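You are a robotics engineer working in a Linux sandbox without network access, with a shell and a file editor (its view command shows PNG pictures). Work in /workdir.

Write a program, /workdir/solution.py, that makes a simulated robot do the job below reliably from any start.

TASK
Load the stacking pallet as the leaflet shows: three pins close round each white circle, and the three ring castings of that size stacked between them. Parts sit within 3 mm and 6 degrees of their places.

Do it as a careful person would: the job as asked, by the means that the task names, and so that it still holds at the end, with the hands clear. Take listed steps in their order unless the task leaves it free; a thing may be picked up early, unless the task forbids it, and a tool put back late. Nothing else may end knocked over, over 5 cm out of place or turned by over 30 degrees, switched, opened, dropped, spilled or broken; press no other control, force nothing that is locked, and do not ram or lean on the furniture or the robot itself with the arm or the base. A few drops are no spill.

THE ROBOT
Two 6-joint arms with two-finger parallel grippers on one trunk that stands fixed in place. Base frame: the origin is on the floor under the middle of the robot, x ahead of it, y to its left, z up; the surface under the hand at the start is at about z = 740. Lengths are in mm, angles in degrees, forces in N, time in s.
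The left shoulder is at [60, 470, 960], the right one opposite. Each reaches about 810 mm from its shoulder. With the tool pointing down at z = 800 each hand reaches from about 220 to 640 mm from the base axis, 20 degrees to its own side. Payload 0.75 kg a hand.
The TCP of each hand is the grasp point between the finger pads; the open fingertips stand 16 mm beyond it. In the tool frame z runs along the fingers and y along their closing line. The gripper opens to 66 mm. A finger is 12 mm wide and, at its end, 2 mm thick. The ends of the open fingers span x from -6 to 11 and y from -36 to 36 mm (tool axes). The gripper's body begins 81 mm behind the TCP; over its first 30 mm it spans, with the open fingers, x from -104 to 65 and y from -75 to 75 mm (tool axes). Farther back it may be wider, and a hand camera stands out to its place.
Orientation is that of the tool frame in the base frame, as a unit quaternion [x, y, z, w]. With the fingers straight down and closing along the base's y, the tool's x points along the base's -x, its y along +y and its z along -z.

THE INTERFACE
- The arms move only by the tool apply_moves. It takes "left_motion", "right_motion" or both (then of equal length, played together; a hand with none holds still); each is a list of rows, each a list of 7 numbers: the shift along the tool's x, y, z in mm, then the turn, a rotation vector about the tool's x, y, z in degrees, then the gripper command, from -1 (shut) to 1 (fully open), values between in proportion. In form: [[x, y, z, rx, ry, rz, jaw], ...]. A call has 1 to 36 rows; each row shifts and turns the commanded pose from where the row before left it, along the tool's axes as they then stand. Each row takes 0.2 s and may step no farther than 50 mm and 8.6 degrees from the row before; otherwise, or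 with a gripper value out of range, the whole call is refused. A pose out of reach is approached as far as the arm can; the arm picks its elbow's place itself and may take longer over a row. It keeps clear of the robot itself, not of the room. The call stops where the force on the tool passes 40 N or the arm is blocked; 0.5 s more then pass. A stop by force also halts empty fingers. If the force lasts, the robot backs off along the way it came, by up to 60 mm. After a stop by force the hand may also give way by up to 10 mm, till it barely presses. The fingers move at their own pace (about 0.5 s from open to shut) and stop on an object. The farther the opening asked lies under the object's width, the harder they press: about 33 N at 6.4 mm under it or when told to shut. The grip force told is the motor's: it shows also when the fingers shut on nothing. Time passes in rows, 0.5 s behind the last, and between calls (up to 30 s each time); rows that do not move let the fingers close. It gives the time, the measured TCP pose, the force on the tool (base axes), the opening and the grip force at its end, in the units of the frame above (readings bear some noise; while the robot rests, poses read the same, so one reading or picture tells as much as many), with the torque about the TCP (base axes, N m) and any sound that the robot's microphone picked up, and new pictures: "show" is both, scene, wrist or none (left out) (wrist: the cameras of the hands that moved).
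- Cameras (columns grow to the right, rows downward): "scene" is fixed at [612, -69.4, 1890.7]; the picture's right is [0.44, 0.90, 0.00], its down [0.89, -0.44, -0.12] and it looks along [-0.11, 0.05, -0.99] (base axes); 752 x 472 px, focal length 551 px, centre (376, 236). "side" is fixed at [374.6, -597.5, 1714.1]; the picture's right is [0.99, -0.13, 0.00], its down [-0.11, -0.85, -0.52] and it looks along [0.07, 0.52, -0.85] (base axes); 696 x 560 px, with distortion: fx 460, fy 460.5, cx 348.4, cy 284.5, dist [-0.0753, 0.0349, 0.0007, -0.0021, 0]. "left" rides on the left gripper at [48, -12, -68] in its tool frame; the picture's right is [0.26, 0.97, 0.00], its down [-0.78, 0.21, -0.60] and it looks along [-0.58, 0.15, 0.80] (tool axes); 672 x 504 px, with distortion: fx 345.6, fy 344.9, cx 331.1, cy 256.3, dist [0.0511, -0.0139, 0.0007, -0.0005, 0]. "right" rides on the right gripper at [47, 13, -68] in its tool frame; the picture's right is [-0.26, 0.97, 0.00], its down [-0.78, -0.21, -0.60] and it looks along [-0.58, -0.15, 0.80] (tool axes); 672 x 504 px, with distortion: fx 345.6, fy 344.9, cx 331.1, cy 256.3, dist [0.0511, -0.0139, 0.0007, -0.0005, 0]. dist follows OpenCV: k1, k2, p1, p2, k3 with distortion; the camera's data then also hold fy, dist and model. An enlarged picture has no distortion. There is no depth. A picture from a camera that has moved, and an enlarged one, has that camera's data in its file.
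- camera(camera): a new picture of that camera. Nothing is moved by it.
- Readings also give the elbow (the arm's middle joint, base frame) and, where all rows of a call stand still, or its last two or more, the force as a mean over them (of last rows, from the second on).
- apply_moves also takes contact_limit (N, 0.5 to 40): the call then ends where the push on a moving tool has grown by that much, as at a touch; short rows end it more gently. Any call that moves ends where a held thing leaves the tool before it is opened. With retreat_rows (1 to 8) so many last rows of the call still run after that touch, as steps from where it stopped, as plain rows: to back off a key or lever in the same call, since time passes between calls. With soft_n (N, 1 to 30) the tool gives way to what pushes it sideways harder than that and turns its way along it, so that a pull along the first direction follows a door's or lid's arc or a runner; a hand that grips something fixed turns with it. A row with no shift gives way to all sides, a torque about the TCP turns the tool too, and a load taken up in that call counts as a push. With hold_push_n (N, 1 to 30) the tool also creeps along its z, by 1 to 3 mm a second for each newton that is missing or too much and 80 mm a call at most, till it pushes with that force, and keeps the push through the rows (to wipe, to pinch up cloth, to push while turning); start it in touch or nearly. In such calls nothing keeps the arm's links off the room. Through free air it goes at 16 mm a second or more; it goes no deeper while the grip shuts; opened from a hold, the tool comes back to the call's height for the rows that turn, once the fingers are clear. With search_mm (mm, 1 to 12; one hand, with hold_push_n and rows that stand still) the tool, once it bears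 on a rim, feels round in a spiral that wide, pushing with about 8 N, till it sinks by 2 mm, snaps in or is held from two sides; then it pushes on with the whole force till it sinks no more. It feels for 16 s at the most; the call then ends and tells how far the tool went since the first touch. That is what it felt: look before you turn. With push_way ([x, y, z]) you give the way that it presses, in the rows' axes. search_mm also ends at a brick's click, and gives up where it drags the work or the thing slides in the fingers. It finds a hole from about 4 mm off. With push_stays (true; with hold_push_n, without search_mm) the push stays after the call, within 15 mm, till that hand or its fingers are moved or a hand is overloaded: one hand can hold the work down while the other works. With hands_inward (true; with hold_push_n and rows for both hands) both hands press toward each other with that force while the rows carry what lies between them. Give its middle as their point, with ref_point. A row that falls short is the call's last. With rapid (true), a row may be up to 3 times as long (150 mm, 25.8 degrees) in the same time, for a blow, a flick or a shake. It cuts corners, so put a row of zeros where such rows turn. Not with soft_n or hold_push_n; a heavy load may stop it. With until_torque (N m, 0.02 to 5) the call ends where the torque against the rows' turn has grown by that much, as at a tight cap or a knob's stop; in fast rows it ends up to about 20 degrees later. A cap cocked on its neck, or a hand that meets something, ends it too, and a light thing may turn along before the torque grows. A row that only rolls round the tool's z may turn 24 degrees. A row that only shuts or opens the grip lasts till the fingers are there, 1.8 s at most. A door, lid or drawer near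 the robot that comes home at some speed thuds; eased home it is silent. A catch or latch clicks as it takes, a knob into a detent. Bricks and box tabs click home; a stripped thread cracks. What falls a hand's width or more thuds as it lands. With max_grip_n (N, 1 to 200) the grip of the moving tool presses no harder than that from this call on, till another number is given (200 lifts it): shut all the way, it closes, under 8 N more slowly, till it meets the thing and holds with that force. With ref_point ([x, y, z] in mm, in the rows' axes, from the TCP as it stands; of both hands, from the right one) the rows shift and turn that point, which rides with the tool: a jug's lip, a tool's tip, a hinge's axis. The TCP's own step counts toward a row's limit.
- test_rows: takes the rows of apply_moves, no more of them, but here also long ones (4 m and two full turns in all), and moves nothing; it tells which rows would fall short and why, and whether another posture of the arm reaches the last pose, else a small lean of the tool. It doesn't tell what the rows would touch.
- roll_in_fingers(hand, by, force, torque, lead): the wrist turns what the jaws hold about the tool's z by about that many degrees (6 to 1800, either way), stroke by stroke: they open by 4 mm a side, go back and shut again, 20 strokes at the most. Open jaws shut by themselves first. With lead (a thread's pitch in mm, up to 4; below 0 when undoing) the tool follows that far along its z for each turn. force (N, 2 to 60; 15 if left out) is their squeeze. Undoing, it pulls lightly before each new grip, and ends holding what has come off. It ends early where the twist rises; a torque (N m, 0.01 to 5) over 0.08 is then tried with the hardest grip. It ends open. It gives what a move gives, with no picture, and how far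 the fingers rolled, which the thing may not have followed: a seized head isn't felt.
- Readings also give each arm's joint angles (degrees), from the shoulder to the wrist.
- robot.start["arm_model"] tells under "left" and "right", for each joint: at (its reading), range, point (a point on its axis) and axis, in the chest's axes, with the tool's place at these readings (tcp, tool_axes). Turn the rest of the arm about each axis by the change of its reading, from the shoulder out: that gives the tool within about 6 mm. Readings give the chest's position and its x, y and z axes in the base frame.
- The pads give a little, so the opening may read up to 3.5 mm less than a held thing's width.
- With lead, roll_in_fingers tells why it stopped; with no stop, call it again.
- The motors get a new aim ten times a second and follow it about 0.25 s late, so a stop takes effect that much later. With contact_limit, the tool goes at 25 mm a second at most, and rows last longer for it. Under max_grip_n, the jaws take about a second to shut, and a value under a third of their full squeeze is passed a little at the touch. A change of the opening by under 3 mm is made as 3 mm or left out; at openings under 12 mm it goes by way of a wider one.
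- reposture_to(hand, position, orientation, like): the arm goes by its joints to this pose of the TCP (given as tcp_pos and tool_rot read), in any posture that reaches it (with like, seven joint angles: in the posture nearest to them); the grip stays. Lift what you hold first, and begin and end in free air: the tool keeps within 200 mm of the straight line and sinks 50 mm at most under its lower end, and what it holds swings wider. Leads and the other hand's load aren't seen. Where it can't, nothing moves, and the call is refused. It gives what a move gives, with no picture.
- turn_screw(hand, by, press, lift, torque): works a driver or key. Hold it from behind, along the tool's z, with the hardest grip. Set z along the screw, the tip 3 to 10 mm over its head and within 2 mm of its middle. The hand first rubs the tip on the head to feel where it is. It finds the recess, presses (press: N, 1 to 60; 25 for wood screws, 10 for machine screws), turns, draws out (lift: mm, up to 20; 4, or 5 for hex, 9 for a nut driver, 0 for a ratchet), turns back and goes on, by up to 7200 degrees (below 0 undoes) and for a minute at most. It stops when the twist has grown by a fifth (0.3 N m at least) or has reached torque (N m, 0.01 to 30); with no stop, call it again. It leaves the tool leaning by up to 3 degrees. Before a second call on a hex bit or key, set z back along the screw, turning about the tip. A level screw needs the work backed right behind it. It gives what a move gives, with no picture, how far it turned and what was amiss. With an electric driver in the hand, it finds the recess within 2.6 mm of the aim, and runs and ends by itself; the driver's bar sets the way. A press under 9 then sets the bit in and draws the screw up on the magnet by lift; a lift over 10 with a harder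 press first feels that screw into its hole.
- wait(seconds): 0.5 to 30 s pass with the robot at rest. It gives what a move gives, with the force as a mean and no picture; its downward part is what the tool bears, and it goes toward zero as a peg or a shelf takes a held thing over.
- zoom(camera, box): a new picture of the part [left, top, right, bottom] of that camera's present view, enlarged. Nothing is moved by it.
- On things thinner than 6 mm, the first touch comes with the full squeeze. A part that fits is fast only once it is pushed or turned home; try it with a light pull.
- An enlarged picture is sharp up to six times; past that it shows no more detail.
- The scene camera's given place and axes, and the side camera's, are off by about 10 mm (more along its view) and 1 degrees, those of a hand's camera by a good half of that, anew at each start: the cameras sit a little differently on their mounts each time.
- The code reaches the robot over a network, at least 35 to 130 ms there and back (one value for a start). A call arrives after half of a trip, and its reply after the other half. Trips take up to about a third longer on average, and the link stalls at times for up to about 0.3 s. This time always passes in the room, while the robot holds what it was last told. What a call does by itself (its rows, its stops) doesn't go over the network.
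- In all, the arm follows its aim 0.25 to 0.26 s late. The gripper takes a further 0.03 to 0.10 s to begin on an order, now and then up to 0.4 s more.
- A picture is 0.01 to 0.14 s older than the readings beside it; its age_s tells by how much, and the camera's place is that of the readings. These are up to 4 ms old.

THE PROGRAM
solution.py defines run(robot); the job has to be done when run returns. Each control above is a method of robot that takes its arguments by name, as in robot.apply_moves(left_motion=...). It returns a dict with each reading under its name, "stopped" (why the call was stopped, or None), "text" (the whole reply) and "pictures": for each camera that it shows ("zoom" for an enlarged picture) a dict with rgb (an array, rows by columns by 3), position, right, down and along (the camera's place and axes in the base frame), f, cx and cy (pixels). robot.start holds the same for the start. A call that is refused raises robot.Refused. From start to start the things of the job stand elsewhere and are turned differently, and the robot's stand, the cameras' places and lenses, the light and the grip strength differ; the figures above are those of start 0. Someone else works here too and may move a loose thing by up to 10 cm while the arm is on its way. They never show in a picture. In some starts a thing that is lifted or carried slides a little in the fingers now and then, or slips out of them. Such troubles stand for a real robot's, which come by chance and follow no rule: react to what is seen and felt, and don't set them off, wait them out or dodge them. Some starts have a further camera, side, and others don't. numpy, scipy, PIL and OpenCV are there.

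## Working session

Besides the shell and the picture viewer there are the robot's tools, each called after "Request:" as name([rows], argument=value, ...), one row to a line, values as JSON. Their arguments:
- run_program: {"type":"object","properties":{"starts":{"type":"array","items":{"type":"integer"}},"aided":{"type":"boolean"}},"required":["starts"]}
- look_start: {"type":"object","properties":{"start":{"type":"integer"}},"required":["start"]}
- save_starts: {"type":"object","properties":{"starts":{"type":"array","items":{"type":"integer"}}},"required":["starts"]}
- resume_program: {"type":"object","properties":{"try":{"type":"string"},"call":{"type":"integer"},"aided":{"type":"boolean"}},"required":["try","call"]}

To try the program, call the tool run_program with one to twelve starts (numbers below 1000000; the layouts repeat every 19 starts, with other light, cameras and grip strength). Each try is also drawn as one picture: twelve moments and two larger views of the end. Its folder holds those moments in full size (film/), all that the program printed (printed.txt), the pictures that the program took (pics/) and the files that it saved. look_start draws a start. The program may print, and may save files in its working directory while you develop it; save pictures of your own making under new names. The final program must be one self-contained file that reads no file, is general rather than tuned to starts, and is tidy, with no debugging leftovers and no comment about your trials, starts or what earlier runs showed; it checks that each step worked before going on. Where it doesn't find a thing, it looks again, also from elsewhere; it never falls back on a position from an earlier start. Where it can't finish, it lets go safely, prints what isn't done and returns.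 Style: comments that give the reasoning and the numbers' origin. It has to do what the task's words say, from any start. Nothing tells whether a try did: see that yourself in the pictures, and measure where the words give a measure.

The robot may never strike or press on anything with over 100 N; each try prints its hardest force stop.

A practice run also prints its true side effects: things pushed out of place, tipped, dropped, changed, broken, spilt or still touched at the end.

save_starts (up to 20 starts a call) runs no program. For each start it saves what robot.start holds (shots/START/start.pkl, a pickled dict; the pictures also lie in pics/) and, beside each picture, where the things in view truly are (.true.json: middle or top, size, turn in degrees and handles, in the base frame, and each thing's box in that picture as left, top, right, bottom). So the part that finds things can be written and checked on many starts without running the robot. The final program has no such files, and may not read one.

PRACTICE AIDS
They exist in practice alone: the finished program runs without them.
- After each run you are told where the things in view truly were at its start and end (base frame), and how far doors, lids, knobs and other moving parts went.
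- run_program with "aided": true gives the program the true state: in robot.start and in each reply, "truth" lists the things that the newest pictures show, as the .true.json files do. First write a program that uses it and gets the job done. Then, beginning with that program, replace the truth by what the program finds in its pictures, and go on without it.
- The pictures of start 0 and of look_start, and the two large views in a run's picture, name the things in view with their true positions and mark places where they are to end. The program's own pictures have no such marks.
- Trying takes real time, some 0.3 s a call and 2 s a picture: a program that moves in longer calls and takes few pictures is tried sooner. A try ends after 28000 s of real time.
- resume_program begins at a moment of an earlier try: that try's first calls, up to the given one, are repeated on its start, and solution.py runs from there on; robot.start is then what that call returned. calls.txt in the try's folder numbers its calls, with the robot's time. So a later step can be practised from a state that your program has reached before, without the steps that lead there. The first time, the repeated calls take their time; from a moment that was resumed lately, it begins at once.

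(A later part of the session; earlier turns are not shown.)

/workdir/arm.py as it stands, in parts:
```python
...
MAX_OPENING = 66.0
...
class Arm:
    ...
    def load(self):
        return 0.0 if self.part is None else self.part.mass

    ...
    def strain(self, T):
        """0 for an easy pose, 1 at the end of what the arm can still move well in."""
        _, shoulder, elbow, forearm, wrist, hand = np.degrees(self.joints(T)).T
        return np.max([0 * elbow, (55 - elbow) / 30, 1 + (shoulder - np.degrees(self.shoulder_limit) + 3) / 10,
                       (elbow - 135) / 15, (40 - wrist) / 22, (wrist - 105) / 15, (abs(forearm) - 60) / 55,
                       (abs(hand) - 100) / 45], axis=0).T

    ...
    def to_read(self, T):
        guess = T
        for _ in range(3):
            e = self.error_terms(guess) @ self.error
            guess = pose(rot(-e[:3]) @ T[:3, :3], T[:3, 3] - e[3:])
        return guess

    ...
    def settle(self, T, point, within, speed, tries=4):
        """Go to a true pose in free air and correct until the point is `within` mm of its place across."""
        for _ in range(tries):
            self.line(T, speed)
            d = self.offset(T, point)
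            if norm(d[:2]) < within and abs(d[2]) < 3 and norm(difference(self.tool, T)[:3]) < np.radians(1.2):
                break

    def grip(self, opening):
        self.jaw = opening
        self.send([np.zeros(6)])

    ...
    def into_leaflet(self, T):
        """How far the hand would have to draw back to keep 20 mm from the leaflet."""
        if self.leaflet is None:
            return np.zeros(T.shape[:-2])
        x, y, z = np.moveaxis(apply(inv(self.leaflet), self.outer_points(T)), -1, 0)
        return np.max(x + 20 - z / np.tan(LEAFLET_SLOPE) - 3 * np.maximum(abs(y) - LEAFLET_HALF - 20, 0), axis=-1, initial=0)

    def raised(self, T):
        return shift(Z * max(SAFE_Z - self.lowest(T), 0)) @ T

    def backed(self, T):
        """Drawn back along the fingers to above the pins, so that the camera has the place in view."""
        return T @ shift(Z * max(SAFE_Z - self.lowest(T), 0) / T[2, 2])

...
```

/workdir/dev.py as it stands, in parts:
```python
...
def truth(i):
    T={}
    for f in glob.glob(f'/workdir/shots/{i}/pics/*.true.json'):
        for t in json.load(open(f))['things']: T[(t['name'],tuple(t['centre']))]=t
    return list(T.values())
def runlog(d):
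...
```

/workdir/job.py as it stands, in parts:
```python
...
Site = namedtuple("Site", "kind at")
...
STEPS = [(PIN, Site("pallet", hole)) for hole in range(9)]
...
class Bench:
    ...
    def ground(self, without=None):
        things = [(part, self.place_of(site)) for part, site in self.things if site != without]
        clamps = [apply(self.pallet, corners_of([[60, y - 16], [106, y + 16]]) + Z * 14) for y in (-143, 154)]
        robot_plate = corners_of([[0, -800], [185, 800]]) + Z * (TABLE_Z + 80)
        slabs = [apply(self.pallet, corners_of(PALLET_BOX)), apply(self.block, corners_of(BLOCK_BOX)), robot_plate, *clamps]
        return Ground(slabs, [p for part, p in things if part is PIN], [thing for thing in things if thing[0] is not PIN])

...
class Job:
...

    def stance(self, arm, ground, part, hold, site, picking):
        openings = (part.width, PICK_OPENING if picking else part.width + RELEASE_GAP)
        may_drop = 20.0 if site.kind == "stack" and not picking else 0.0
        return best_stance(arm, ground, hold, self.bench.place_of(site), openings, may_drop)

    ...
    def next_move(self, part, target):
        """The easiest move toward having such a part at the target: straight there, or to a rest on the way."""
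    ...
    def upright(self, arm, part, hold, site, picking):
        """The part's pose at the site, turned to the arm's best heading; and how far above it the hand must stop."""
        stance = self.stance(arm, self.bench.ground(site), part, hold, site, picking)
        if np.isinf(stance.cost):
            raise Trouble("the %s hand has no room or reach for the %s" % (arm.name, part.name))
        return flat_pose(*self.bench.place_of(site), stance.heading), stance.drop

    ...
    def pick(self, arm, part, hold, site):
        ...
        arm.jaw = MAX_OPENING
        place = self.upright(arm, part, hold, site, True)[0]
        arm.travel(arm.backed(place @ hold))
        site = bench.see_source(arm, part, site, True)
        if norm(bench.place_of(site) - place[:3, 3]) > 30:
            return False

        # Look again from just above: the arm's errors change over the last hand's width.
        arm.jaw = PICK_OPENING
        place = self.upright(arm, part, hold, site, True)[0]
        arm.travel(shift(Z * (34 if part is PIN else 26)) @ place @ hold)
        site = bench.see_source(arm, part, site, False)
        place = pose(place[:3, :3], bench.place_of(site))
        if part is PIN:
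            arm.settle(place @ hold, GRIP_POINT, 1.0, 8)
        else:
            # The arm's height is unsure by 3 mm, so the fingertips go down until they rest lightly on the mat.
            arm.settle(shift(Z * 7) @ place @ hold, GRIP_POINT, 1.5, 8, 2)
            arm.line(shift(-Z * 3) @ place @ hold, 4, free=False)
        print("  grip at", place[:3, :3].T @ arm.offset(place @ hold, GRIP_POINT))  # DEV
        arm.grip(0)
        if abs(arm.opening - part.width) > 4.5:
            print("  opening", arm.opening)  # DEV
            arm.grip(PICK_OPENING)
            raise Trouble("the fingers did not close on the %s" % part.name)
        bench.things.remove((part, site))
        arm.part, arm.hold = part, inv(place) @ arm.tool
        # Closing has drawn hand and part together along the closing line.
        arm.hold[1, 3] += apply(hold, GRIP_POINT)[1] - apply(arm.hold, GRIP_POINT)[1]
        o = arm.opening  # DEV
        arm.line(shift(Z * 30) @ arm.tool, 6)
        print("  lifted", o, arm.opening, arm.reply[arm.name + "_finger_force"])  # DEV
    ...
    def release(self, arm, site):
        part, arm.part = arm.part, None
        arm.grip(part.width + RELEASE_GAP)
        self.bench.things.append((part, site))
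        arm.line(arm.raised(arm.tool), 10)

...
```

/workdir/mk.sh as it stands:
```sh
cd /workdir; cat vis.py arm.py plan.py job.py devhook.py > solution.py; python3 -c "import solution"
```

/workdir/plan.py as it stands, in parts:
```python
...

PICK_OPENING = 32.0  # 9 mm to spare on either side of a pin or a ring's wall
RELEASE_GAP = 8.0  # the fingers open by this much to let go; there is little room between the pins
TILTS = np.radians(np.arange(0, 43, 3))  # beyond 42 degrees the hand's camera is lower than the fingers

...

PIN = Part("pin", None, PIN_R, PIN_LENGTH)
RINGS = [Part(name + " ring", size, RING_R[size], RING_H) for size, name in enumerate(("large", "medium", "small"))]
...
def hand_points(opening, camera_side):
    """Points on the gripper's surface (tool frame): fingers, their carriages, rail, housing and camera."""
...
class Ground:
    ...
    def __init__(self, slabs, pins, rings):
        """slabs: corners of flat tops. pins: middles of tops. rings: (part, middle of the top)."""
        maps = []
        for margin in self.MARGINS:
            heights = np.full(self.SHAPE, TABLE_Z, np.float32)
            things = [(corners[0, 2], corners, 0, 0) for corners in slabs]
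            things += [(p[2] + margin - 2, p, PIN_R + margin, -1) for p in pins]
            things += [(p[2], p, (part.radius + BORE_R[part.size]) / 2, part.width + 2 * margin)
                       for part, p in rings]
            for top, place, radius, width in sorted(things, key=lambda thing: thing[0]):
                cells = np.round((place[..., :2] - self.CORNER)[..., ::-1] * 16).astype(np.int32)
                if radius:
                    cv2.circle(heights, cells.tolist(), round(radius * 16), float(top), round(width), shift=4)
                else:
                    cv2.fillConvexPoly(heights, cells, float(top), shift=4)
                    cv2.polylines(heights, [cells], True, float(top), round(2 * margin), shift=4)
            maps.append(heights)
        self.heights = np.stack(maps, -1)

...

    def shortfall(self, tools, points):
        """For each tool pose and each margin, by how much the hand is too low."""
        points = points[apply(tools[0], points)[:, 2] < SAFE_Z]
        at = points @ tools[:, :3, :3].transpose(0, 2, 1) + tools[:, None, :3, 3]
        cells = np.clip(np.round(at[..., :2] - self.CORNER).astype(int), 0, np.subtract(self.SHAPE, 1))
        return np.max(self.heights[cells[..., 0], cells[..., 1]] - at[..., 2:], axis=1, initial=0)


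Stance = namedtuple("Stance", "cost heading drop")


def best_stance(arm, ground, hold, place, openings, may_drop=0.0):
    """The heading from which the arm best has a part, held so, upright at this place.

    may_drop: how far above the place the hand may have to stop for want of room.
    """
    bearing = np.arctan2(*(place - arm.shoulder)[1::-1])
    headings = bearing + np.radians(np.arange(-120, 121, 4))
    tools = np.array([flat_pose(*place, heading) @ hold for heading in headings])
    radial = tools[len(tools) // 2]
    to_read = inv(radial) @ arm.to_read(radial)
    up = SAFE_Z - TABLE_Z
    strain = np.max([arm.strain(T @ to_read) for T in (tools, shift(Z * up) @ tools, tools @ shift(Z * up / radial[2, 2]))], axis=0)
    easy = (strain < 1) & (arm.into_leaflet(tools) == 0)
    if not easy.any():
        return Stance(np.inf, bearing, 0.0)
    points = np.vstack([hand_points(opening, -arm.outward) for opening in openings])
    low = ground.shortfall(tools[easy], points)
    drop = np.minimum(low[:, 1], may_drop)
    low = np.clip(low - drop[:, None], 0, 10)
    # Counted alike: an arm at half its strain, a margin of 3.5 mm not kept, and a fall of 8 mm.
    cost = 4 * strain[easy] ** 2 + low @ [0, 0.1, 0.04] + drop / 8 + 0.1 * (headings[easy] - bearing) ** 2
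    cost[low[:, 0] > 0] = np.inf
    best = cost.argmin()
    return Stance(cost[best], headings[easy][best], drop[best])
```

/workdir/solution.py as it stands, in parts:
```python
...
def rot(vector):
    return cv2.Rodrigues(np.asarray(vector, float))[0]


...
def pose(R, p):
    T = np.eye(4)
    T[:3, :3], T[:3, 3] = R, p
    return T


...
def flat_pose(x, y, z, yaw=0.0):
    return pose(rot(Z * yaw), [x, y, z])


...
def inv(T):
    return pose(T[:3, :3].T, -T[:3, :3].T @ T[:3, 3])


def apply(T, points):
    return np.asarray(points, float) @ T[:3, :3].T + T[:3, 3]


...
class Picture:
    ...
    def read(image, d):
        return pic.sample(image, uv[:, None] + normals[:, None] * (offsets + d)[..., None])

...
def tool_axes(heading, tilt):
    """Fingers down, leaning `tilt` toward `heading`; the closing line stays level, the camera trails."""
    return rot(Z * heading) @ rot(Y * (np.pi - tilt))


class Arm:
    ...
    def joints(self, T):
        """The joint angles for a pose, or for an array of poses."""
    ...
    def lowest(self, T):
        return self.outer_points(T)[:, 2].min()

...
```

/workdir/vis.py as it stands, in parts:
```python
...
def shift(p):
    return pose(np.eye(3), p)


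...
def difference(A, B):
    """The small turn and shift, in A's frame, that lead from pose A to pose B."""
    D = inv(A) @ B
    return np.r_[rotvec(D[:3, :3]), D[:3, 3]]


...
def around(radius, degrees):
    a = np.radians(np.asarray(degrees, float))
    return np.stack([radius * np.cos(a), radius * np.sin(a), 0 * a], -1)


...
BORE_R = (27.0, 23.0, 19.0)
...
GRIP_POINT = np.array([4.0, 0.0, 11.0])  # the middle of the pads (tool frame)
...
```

```bash
cd /workdir && python3 - <<'E'
s=open('plan.py').read()
s=s.replace("TILTS = np.radians(np.arange(0, 43, 3))  # beyond 42 degrees the hand's camera is lower than the fingers","TILTS = np.radians(np.r_[0:24:6, 24:49:3])  # at 52 degrees the hand's camera would be as low as the fingertips")
a=s.index("    def shortfall"); 
s=s[:a]+'''    def shortfall(self, tools, points):
        """For each tool pose (they differ in heading only) and each margin, by how much the hand is too low."""
        i, j = np.maximum(tools[0, :2, 3] - self.CORNER - 200, 0).astype(int)
        points = points[apply(tools[0], points)[:, 2] < self.heights[i:i + 400:4, j:j + 400:4, -1].max()]
        at = points @ tools[:, :3, :3].transpose(0, 2, 1) + tools[:, None, :3, 3]
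        cells = np.clip(np.round(at[..., :2] - self.CORNER).astype(int), 0, np.subtract(self.SHAPE, 1))
        return np.max(self.heights[cells[..., 0], cells[..., 1]] - at[..., 2:], axis=1, initial=0)


Stance = namedtuple("Stance", "cost heading drop")

TURNS = np.radians(np.arange(-120, 121, 4))  # of the hand's heading from the arm's
TURN_POSES = np.array([flat_pose(0, 0, 0, turn) for turn in TURNS])


def best_stance(arm, ground, hold, place, openings, may_drop, most_strain):
    """The heading from which the arm best has a part, held so, upright at this place.

    may_drop: how far above the place the hand may have to stop for want of room.
    """
    bearing = np.arctan2(*(place - arm.shoulder)[1::-1])
    tools = flat_pose(*place, bearing) @ TURN_POSES @ hold
    radial = tools[len(tools) // 2]
    strain = np.max([arm.strain(tools @ inv(radial) @ arm.to_read(T)) for T in (radial, arm.raised(radial), arm.backed(radial))], axis=0)
    easy = np.flatnonzero(strain < most_strain)
    easy = easy[arm.into_leaflet(tools[easy]) == 0]
    if len(easy) == 0:
        return Stance(np.inf, bearing, 0.0)
    low = ground.shortfall(tools[easy], np.vstack([hand_points(opening, -arm.outward) for opening in openings]))
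    drop = np.minimum(low[:, 1], may_drop)
    low = np.clip(low - drop[:, None], 0, 10)
    # Counted alike: an arm at half its strain, a margin of 3.5 mm not kept, and a fall of 8 mm.
    cost = 4 * strain[easy] ** 2 + low @ [0, 0.1, 0.04] + drop / 8 + 0.1 * TURNS[easy] ** 2
    cost[low[:, 0] > 0] = np.inf
    best = cost.argmin()
    return Stance(cost[best], bearing + TURNS[easy[best]], drop[best])
'''
open('plan.py','w').write(s)
s=open('arm.py').read()
s=s.replace('''        """Drawn back along the fingers to above the pins, so that the camera has the place in view."""
''','''        """Leaning 30 degrees at most and drawn back along the fingers to above the pins: the camera has the place in view."""
        T = T @ pose(rot(Y * max(np.arccos(min(-T[2, 2], 1)) - np.radians(30), 0)), 0)
''')
s=s.replace("1 + (shoulder - np.degrees(self.shoulder_limit) + 3) / 10","1 + (shoulder - np.degrees(self.shoulder_limit) + 4) / 10")
s=s.replace('"""0 for an easy pose, 1 at the end of what the arm can still move well in."""','"""0 for an easy pose, 1 at the end of what the arm moves well in, 1.4 at the end of what it can do."""')
open('arm.py','w').write(s)
s=open('job.py').read()
s=s.replace("def stance(self, arm, ground, part, hold, site, picking):","def stance(self, arm, ground, part, hold, site, picking, most_strain=1.3):")
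s=s.replace("openings, may_drop)","openings, may_drop, most_strain)").replace("stance = self.stance(arm, self.bench.ground(site), part, hold, site, picking)","stance = self.stance(arm, self.bench.ground(site), part, hold, site, picking, 1.45)")
open('job.py','w').write(s)
E
cat > t2.py <<'E'
from dev import *
import solution as S
from solution import *
import sys,io,contextlib
class Rb: pass
LAY=pickle.load(open('layouts.pkl','rb'))
for i in map(int,sys.argv[1:]):
    r=Rb(); r.start=pickle.load(open(f'shots/{i}/start.pkl','rb'))
    job=Job(r); b=job.bench; R,b.pallet,L=LAY[i]
    for a in job.arms: a.leaflet=L
    T=truth(i); pins=[t for t in T if 'pin' in t['name']]; c=np.mean([t['centre'] for t in pins],0)
    b.block=flat_pose(c[0],c[1],762,np.radians(pins[0]['yaw']))
    b.things+=[(RINGS[s],Site('mat',tuple(p))) for s,p in R]
    print('start',i,end=': '); t0=time.time()
    for part,target in STEPS:
        try:
          while (part,target) not in b.things:
            with contextlib.redirect_stdout(io.StringIO()): m=job.next_move(part,target)
            b.things.remove((part,m.source))
            d=job.upright(m.arm,part,m.hold,m.target,False)[1]
            print('%s%.0f:%.1f%s'%(m.arm.name[0],np.degrees(np.arccos(-m.hold[2,2])),m.cost,'d%.0f'%d if d>1 else ''),end=' ' if m.target==target else '>')
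            b.things.append((part,m.target))
        except Trouble as e: print('TROUBLE',e)
    print('%.0f s'%(time.time()-t0))
E
sh mk.sh; export OMP_NUM_THREADS=1; (python3 t2.py 1 10 > o1.txt &  python3 t2.py 17 5 > o2.txt; wait); cat o1.txt o2.txt
```

```text
start 1: r24:0.2>l27:0.2 r24:0.2>l27:0.2 r39:1.2 r36:1.4 r33:0.7 r24:0.2 r24:0.2 r18:0.1 r6:0.0 l12:0.1 l12:0.1 r0:0.0>l12:0.1 r30:2.8d15 l30:1.2 l12:0.8>r33:0.4 r24:2.7d16 l42:2.5>r12:0.3 l45:3.1>r12:0.1 44 s
start 10: r33:0.7>l18:0.1 r33:0.6>l18:0.1 r33:0.5>l18:0.1 r18:0.2>l36:0.9 r33:0.7>l18:0.2 r30:0.4 r30:0.6 r27:0.3 r12:0.1 l6:0.0 l0:0.1 r0:0.0>l12:0.0 l18:1.3 l18:1.6 r39:1.5 r24:2.7d16 l36:0.9>r24:0.6 l48:6.3>r24:0.2 37 s
start 17: r24:0.6>l27:0.2 r24:0.5>l27:0.2 r24:0.7>l27:0.2 r36:2.9 r33:1.1 r24:0.3 r24:0.3 r18:0.2 r6:0.2 l12:0.1 l12:0.1 r0:0.1>l12:0.1 r27:2.6d11 l33:1.4d3 l30:1.5 r36:0.8>r12:0.5 l36:0.9>r12:0.4 TROUBLE no hand has room and reach to bring a small ring to its place
45 s
start 5: l39:0.8 l39:1.3 r39:1.1>l24:0.2 l42:4.7 r39:1.4>l27:0.7 r36:0.9 r36:1.3 r33:0.6 r24:0.2 l12:0.3 l18:0.2 r0:0.1>l18:0.1 l30:3.3d15 l30:2.4 r6:0.0>l36:0.6 r30:3.5d20 l36:0.5>r30:1.6d6 l48:5.7>r30:0.7 47 s
```

```bash
cd /workdir && cat > t9.py <<'E'
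from dev import *
from solution import *
class Rb: pass
r=Rb(); r.start=pickle.load(open(f'shots/17/start.pkl','rb'))
job=Job(r); a=job.arms[0]; print(r.start['arm_model']['left']['range'],r.start['arm_model']['left']['at'], np.degrees(a.joints(a.read)))
for d in (715,728,740):
  for t in np.radians([42,45,48,51,54]):
    R=tool_axes(0,t); h=pose(R,np.array([8*np.tan(t)-5*np.cos(2*t),24.5,-15.5])-R@[8.8,0,16])
    T=flat_pose(60+d,470,756)@h
    print(d,round(np.degrees(t)),[np.degrees(a.joints(U))[1:5].round().tolist() for U in (T,a.raised(T),a.backed(T))], [round(float(a.strain(U)),2) for U in (T,a.raised(T),a.backed(T))], a.lowest(T).round())
E
python3 t9.py
python3 - <<'E'
from dev import *
import vis
for d in ('008_start0','014_start0','014_start1'):
    L=runlog('runs/'+d)
    for l in L[1::25]:
        if 'tool' in l: print(d,l['arm'],l['read'][:3,3].round(),(l['tool']-l['read'])[:3,3],np.degrees(vis.difference(l['read'],l['tool'])[:3]))
E
```

```text
[[-175.0, 175.0], [-104.0, 70.0], [0.0, 0.0], [2.0, 178.0], [-175.0, 175.0], [-105.0, 126.0], [-175.0, 175.0]] [55.3, 32.6, 0.0, 56.34, 0.02, 92.52, 54.96] [-55.3  43.8  45.1  -0.   92.4 -54.9]
715 42 [[81.0, 29.0, -3.0, 28.0], [71.0, 29.0, -3.0, 38.0], [62.0, 42.0, -2.0, 46.0]] [1.38, 0.86, 0.42] 740.0
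715 45 [[80.0, 33.0, -5.0, 22.0], [69.0, 34.0, -3.0, 32.0], [62.0, 42.0, -2.0, 46.0]] [1.23, 0.69, 0.42] 740.0
715 48 [[79.0, 37.0, -6.0, 17.0], [68.0, 39.0, -4.0, 26.0], [62.0, 42.0, -2.0, 46.0]] [1.14, 0.65, 0.43] 740.0
715 51 [[78.0, 40.0, -10.0, 11.0], [67.0, 42.0, -6.0, 20.0], [62.0, 42.0, -2.0, 46.0]] [1.3, 0.9, 0.43] 740.0
715 54 [[78.0, 42.0, -19.0, 6.0], [66.0, 45.0, -8.0, 15.0], [62.0, 42.0, -2.0, 46.0]] [1.53, 1.13, 0.44] 738.0
728 42 [[87.0, 16.0, -3.0, 35.0], [77.0, 17.0, -2.0, 44.0], [65.0, 35.0, -2.0, 49.0]] [1.99, 1.28, 0.66] 740.0
728 45 [[84.0, 23.0, -4.0, 27.0], [74.0, 25.0, -3.0, 36.0], [66.0, 35.0, -2.0, 50.0]] [1.72, 1.01, 0.67] 740.0
728 48 [[83.0, 28.0, -5.0, 21.0], [72.0, 30.0, -4.0, 30.0], [66.0, 35.0, -2.0, 50.0]] [1.56, 0.82, 0.67] 740.0
728 51 [[82.0, 32.0, -7.0, 15.0], [70.0, 35.0, -5.0, 24.0], [66.0, 35.0, -2.0, 50.0]] [1.46, 0.74, 0.68] 740.0
728 54 [[81.0, 35.0, -11.0, 10.0], [69.0, 38.0, -6.0, 18.0], [66.0, 34.0, -2.0, 50.0]] [1.41, 0.98, 0.69] 738.0
740 42 [[95.0, 1.0, -2.0, 43.0], [85.0, 1.0, -2.0, 52.0], [70.0, 27.0, -1.0, 54.0]] [2.74, 1.81, 0.94] 740.0
740 45 [[94.0, 4.0, -3.0, 37.0], [81.0, 10.0, -2.0, 44.0], [70.0, 26.0, -1.0, 54.0]] [2.64, 1.51, 0.95] 740.0
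740 48 [[88.0, 16.0, -4.0, 27.0], [77.0, 20.0, -3.0, 35.0], [70.0, 26.0, -1.0, 54.0]] [2.12, 1.16, 0.96] 740.0
740 51 [[86.0, 22.0, -5.0, 20.0], [75.0, 26.0, -4.0, 28.0], [70.0, 26.0, -1.0, 54.0]] [1.92, 0.96, 0.97] 740.0
740 54 [[85.0, 26.0, -8.0, 15.0], [73.0, 31.0, -5.0, 22.0], [70.0, 25.0, -1.0, 54.0]] [1.82, 0.81, 0.99] 738.0
008_start0 right [ 486. -159.  913.] [-4.58  3.82 -2.88] [ 2.09 -0.4   0.96]
008_start0 right [ 330. -183.  810.] [-5.14  6.12  0.88] [-0.59 -1.87  0.38]
008_start0 right [499.   6. 807.] [-8.28  4.98 -5.45] [1.07 0.44 0.39]
014_start0 right [ 484. -161.  913.] [-4.67  3.91 -0.96] [ 2.09 -0.4   1.  ]
014_start0 right [499. -49. 833.] [-6.38  5.71 -0.96] [ 1.58 -0.94  0.64]
014_start0 right [498. -51. 811.] [-6.97  6.09 -0.78] [ 1.35 -0.85  0.41]
014_start0 right [498. -49. 811.] [-6.19  5.   -1.01] [ 1.76 -0.87  0.7 ]
014_start1 right [ 498. -152.  916.] [ 0.04  0.11 -0.53] [0.07 0.16 1.09]
014_start1 right [498. -44. 832.] [ 0.11 -0.1  -0.99] [0.02 0.08 1.01]
014_start1 right [496. -46. 812.] [ 0.15 -0.31 -1.11] [0.04 0.07 0.98]
014_start1 right [497. -44. 811.] [ 0.22 -0.33 -1.11] [0.06 0.08 0.98]
```

```bash
cd /workdir && python3 - <<'E'
s=open('plan.py').read()
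a=s.index("PICK_OPENING = "); b=s.index("PIN = Part(")
s=s[:a]+'''PICK_GAP = 19.0  # the fingers stand this much wider than what they are to take
RELEASE_GAP = 8.0  # and open by this much to let go; there is little room between the pins
TILTS = np.radians(np.r_[0:24:6, 24:49:3])  # at 52 degrees the hand's camera would be as low as the fingertips
FINGER_CORNER = np.array([8.8, 0.0, 16.0])  # the lowest corner of leaning fingers (tool frame)


class Part:
    """A pin (size None) or a ring (size 0 to 2). holds: the ways to hold it, as poses of the tool in its frame."""

    def __init__(self, name, size, radius, height):
        self.name, self.size, self.radius, self.height = name, size, radius, height
        self.bore = 0.0 if size is None else BORE_R[size]
        self.mass = 7.2e-6 * np.pi * (radius ** 2 - self.bore ** 2) * height  # kg, of iron
        rim = around(radius, np.arange(16) * 22.5)
        self.hull = np.vstack([rim, rim - Z * height])
        self.holds = []
        for tilt in TILTS:
            R = tool_axes(0, tilt)
            if size is None:
                # The pads' middle 20 mm below the top, which leaves them the straight part of the shank.
                self.holds.append(pose(R, [0, 0, -20] - R @ GRIP_POINT))
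                continue
            # By the wall, the fingertips level with the underside. A leaning finger crosses the bore on a
            # slant, so it goes in ahead of the middle; leaning too far, it no longer lies flat on the wall.
            if height * np.tan(tilt + 0.2) < self.bore:
                for side in (1, -1):
                    corner = [8 * np.tan(tilt) - 5 * np.cos(2 * tilt), side * (radius + self.bore) / 2, 0.5 - height]
                    self.holds.append(pose(R, corner - R @ FINGER_CORNER))
            # Across the outside, if the fingers open that far: this reaches farthest.
            if 2 * radius < MAX_OPENING - 5 and tilt > np.radians(25):
                self.holds.append(pose(R, [-1, 0, 0.5 - height] - R @ FINGER_CORNER))

    def by_wall(self, hold):
        return self.bore > 0 and abs(hold[1, 3]) > self.bore / 2

    def opening(self, hold, gap=0.0):
        """The fingers' opening round the part, held so, with this gap."""
        return min((self.radius - self.bore if self.by_wall(hold) else 2 * self.radius) + gap, MAX_OPENING)


'''+s[b:]
s=s.replace("part.width + 2 * margin","part.radius - part.bore + 2 * margin").replace("(part.radius + BORE_R[part.size]) / 2","(part.radius + part.bore) / 2")
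open('plan.py','w').write(s)
s=open('job.py').read()
s=s.replace("openings = (part.width, PICK_OPENING if picking else part.width + RELEASE_GAP)","openings = (part.opening(hold), part.opening(hold, PICK_GAP if picking else RELEASE_GAP))")
s=s.replace("arm.jaw = PICK_OPENING","arm.jaw = part.opening(hold, PICK_GAP)").replace("abs(arm.opening - part.width) > 4.5","abs(arm.opening - part.opening(hold)) > 5").replace("arm.grip(PICK_OPENING)","arm.grip(part.opening(hold, PICK_GAP))")
s=s.replace("arm.grip(part.width + RELEASE_GAP)","arm.grip(part.opening(arm.hold, RELEASE_GAP))")
s=s.replace('''            # The arm's height is unsure by 3 mm, so the fingertips go down until they rest lightly on the mat.
            arm.settle(shift(Z * 7) @ place @ hold, GRIP_POINT, 1.5, 8, 2)
''','''            # With only 3 mm to spare on either side, fingers that span the ring come in along their length.
            arm.settle(shift(Z * 7) @ place @ hold if part.by_wall(hold) else place @ hold @ shift(-Z * 18), GRIP_POINT, 1.5, 8, 3)
            # The arm's height is unsure by 3 mm, so the fingertips go down until they rest lightly on the mat.
''')
open('job.py','w').write(s)
E
sh mk.sh; export OMP_NUM_THREADS=1; (python3 t2.py 0 2 3 4 6 7 8 9 10 > o1.txt &  python3 t2.py 17 5 11 12 13 14 15 16 18 > o2.txt; wait); cat o1.txt o2.txt
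```

```text
start 0: l39:1.1 l39:1.5 r39:1.4 r36:2.1 r36:0.8 r24:0.3 r24:0.3 r18:0.2 r6:0.0 l12:0.1 l12:0.1 r0:0.1>l12:0.1 r27:2.7d11 l30:1.3 l27:2.6 r12:0.5 l33:0.5>r12:0.4 l36:1.1>r18:0.1 31 s
start 2: r24:0.3>l27:0.2 r24:0.3>l27:0.2 r39:1.8 r36:2.1 r33:1.6 r24:0.2 r24:0.4 r18:0.2 r6:0.1 l12:0.2 l12:0.3 r12:0.6>l12:0.1 r30:2.7d15 l30:1.5 l12:0.6>r33:0.4 r12:0.5 l36:0.4>r12:0.3 l36:1.6>r12:0.1 42 s
start 3: r24:0.8>l39:1.0 r36:2.7 r24:0.6 r24:0.4 r18:0.6 r6:0.1 r6:0.2 r0:0.1 r0:0.0 l30:1.4d4 l30:0.6 r30:1.7 r12:0.5 l0:0.0>r18:0.1 l27:0.3>r18:0.1 r18:1.8d8 l45:2.8>r6:0.1 l45:2.9>r6:0.0 43 s
start 4: r24:0.4>l27:0.2 r24:0.3>l27:0.2 r39:2.1 r36:1.8 r33:1.1 r24:0.2 r24:0.2 r18:0.1 r6:0.0 l12:0.1 l12:0.2 r0:0.0>l12:0.1 r30:2.7d15 l33:1.5d3 l6:0.6>r33:0.4 r12:1.5 l18:0.1>r12:0.3 l36:0.9>r12:0.1 42 s
start 6: r24:0.3>l27:0.2 r24:0.3>l27:0.2 r39:1.7 r36:2.5 r33:0.9 r24:0.3 r24:0.4 r18:0.2 r6:0.0 l12:0.1 l12:0.1 r0:0.1>l12:0.0 r27:2.7d11 l30:1.3 l33:1.0 r30:1.9 l36:1.4>r12:0.4 l42:2.9>r18:0.1 36 s
start 7: r12:0.4>l36:0.7 r12:0.3>l36:0.6 r33:0.7 r30:0.7 r27:0.4 r12:0.2 r18:0.1 r12:0.1 r0:0.0 l18:0.6 l24:0.2 r0:0.0>l24:0.2 r18:1.0 l39:2.9d7 l0:0.0>r24:0.2 r6:0.4 l36:1.6>r6:0.1 l42:2.8>r6:0.0 42 s
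start 8: r24:0.3>l27:0.2 r24:0.3>l27:0.2 r39:2.2 r36:1.4 r33:1.0 r24:0.3 r24:0.2 r18:0.2 r6:0.0 l12:0.1 l12:0.2 r0:0.0>l12:0.1 r30:2.8d15 l30:1.3 l12:0.7>r33:0.4 r12:0.5 l33:0.4>r12:0.4 l36:0.9>r18:0.1 42 s
start 9: l39:1.0 l39:1.1 l39:1.1 r36:2.1 r33:0.7 r24:0.3 r24:0.3 r18:0.2 r6:0.0 l12:0.2 l12:0.2 r0:0.2>l12:0.1 r30:2.7d15 l30:1.4 l12:0.6>r33:0.4 r12:0.5 l27:0.3>r12:0.3 l36:0.5>r12:0.1 35 s
start 10: r33:0.7>l18:0.1 r33:0.6>l18:0.1 r33:0.5>l18:0.1 r18:0.2>l36:0.9 r39:2.6 r30:0.6 r30:0.6 r27:0.3 r12:0.1 l6:0.0 l0:0.1 r0:0.0>l12:0.0 l18:1.3 l18:1.6 r39:1.5 r24:2.7d16 l42:2.7 l48:5.5>r24:0.2 29 s
start 17: r24:0.6>l27:0.2 r24:0.6>l27:0.2 r24:0.7>l27:0.2 r36:2.6 r33:1.1 r24:0.4 r24:0.3 r18:0.2 r6:0.2 l12:0.1 l12:0.1 r0:0.1>l12:0.1 r27:2.6d11 l33:1.4d3 l30:1.5 r30:2.4 l36:0.9>r12:0.4 l48:6.2>r18:0.2 34 s
start 5: l39:0.8 l39:1.3 r39:1.1>l24:0.2 l42:4.7 r39:1.4>l27:0.7 r36:0.9 r36:1.3 r33:0.6 r24:0.2 l12:0.3 l18:0.2 r0:0.1>l18:0.1 l30:3.3d15 l30:2.4 r6:0.0>l36:0.6 r33:1.0 l36:0.5>r33:0.8 l45:4.6>r30:0.7 43 s
start 11: l39:0.6 l39:0.7 l36:0.7 r36:2.1 r33:0.7 r24:0.3 r24:0.3 r18:0.2 r6:0.0 l12:0.1 l12:0.2 r0:0.0>l12:0.1 r30:2.8d15 l30:1.4 l30:2.3 r12:0.5 l36:1.5>r12:0.3 l39:2.2>r12:0.1 30 s
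start 12: l39:1.2 l39:1.6 l42:2.5 r36:2.4 r33:1.3 r24:0.3 r24:0.2 r18:0.1 r6:0.0 l12:0.1 l12:0.2 r0:0.4>l12:0.0 r30:2.8d15 l30:1.3 l12:0.6>r36:0.5 r27:1.0 l36:1.4>r12:0.4 l45:3.5>r18:0.1 36 s
start 13: l36:0.8 l39:1.5 r39:1.8 r36:2.1 r33:1.3 r24:0.3 r24:0.2 r18:0.2 r6:0.0 l12:0.1 l12:0.2 r0:0.3>l12:0.1 r30:2.8d15 l30:1.4 l30:2.0 r18:2.7d11 l39:2.0>r12:0.3 l36:2.7>r12:0.1 32 s
start 14: r24:0.5>l27:0.2 r24:0.3>l27:0.2 r39:2.6 r39:1.4 r33:1.5 r24:0.2 r24:0.3 r18:0.2 r6:0.1 l12:0.1 l12:0.2 r0:0.0>l12:0.1 r30:2.9d15 l30:1.5 l27:2.8 r18:2.4d11 l24:0.2>r12:0.4 l36:0.5>r18:0.1 37 s
start 15: r24:0.3>l27:0.2 r24:0.3>l27:0.2 r39:1.7 r36:2.6 r33:0.9 r24:0.3 r24:0.4 r18:0.2 r6:0.0 l12:0.1 l12:0.2 r0:0.0>l12:0.1 r30:2.9d15 l30:1.4 l30:1.7 r18:1.9d8 l27:0.3>r12:0.4 l33:0.7>r18:0.1 35 s
start 16: r24:0.3>l27:0.2 r24:0.3>l27:0.2 r39:1.4 r36:1.8 r33:1.1 r24:0.2 r24:0.3 r18:0.1 r6:0.0 l12:0.2 l18:0.2 r0:0.0>l18:0.1 r27:2.6d11 l30:1.6 l30:1.8 r12:0.8 l33:0.4>r12:0.3 l30:0.4>r12:0.1 35 s
start 18: r24:0.2>l27:0.2 r24:0.2>l27:0.2 r39:1.2 r36:1.6 r33:0.7 r24:0.2 r24:0.2 r18:0.1 r6:0.0 l12:0.1 l12:0.1 r0:0.0>l12:0.1 r30:2.8d15 l30:1.3 l30:1.2 r18:2.7d11 l30:0.4>r12:0.3 l39:2.3>r12:0.1 35 s
```

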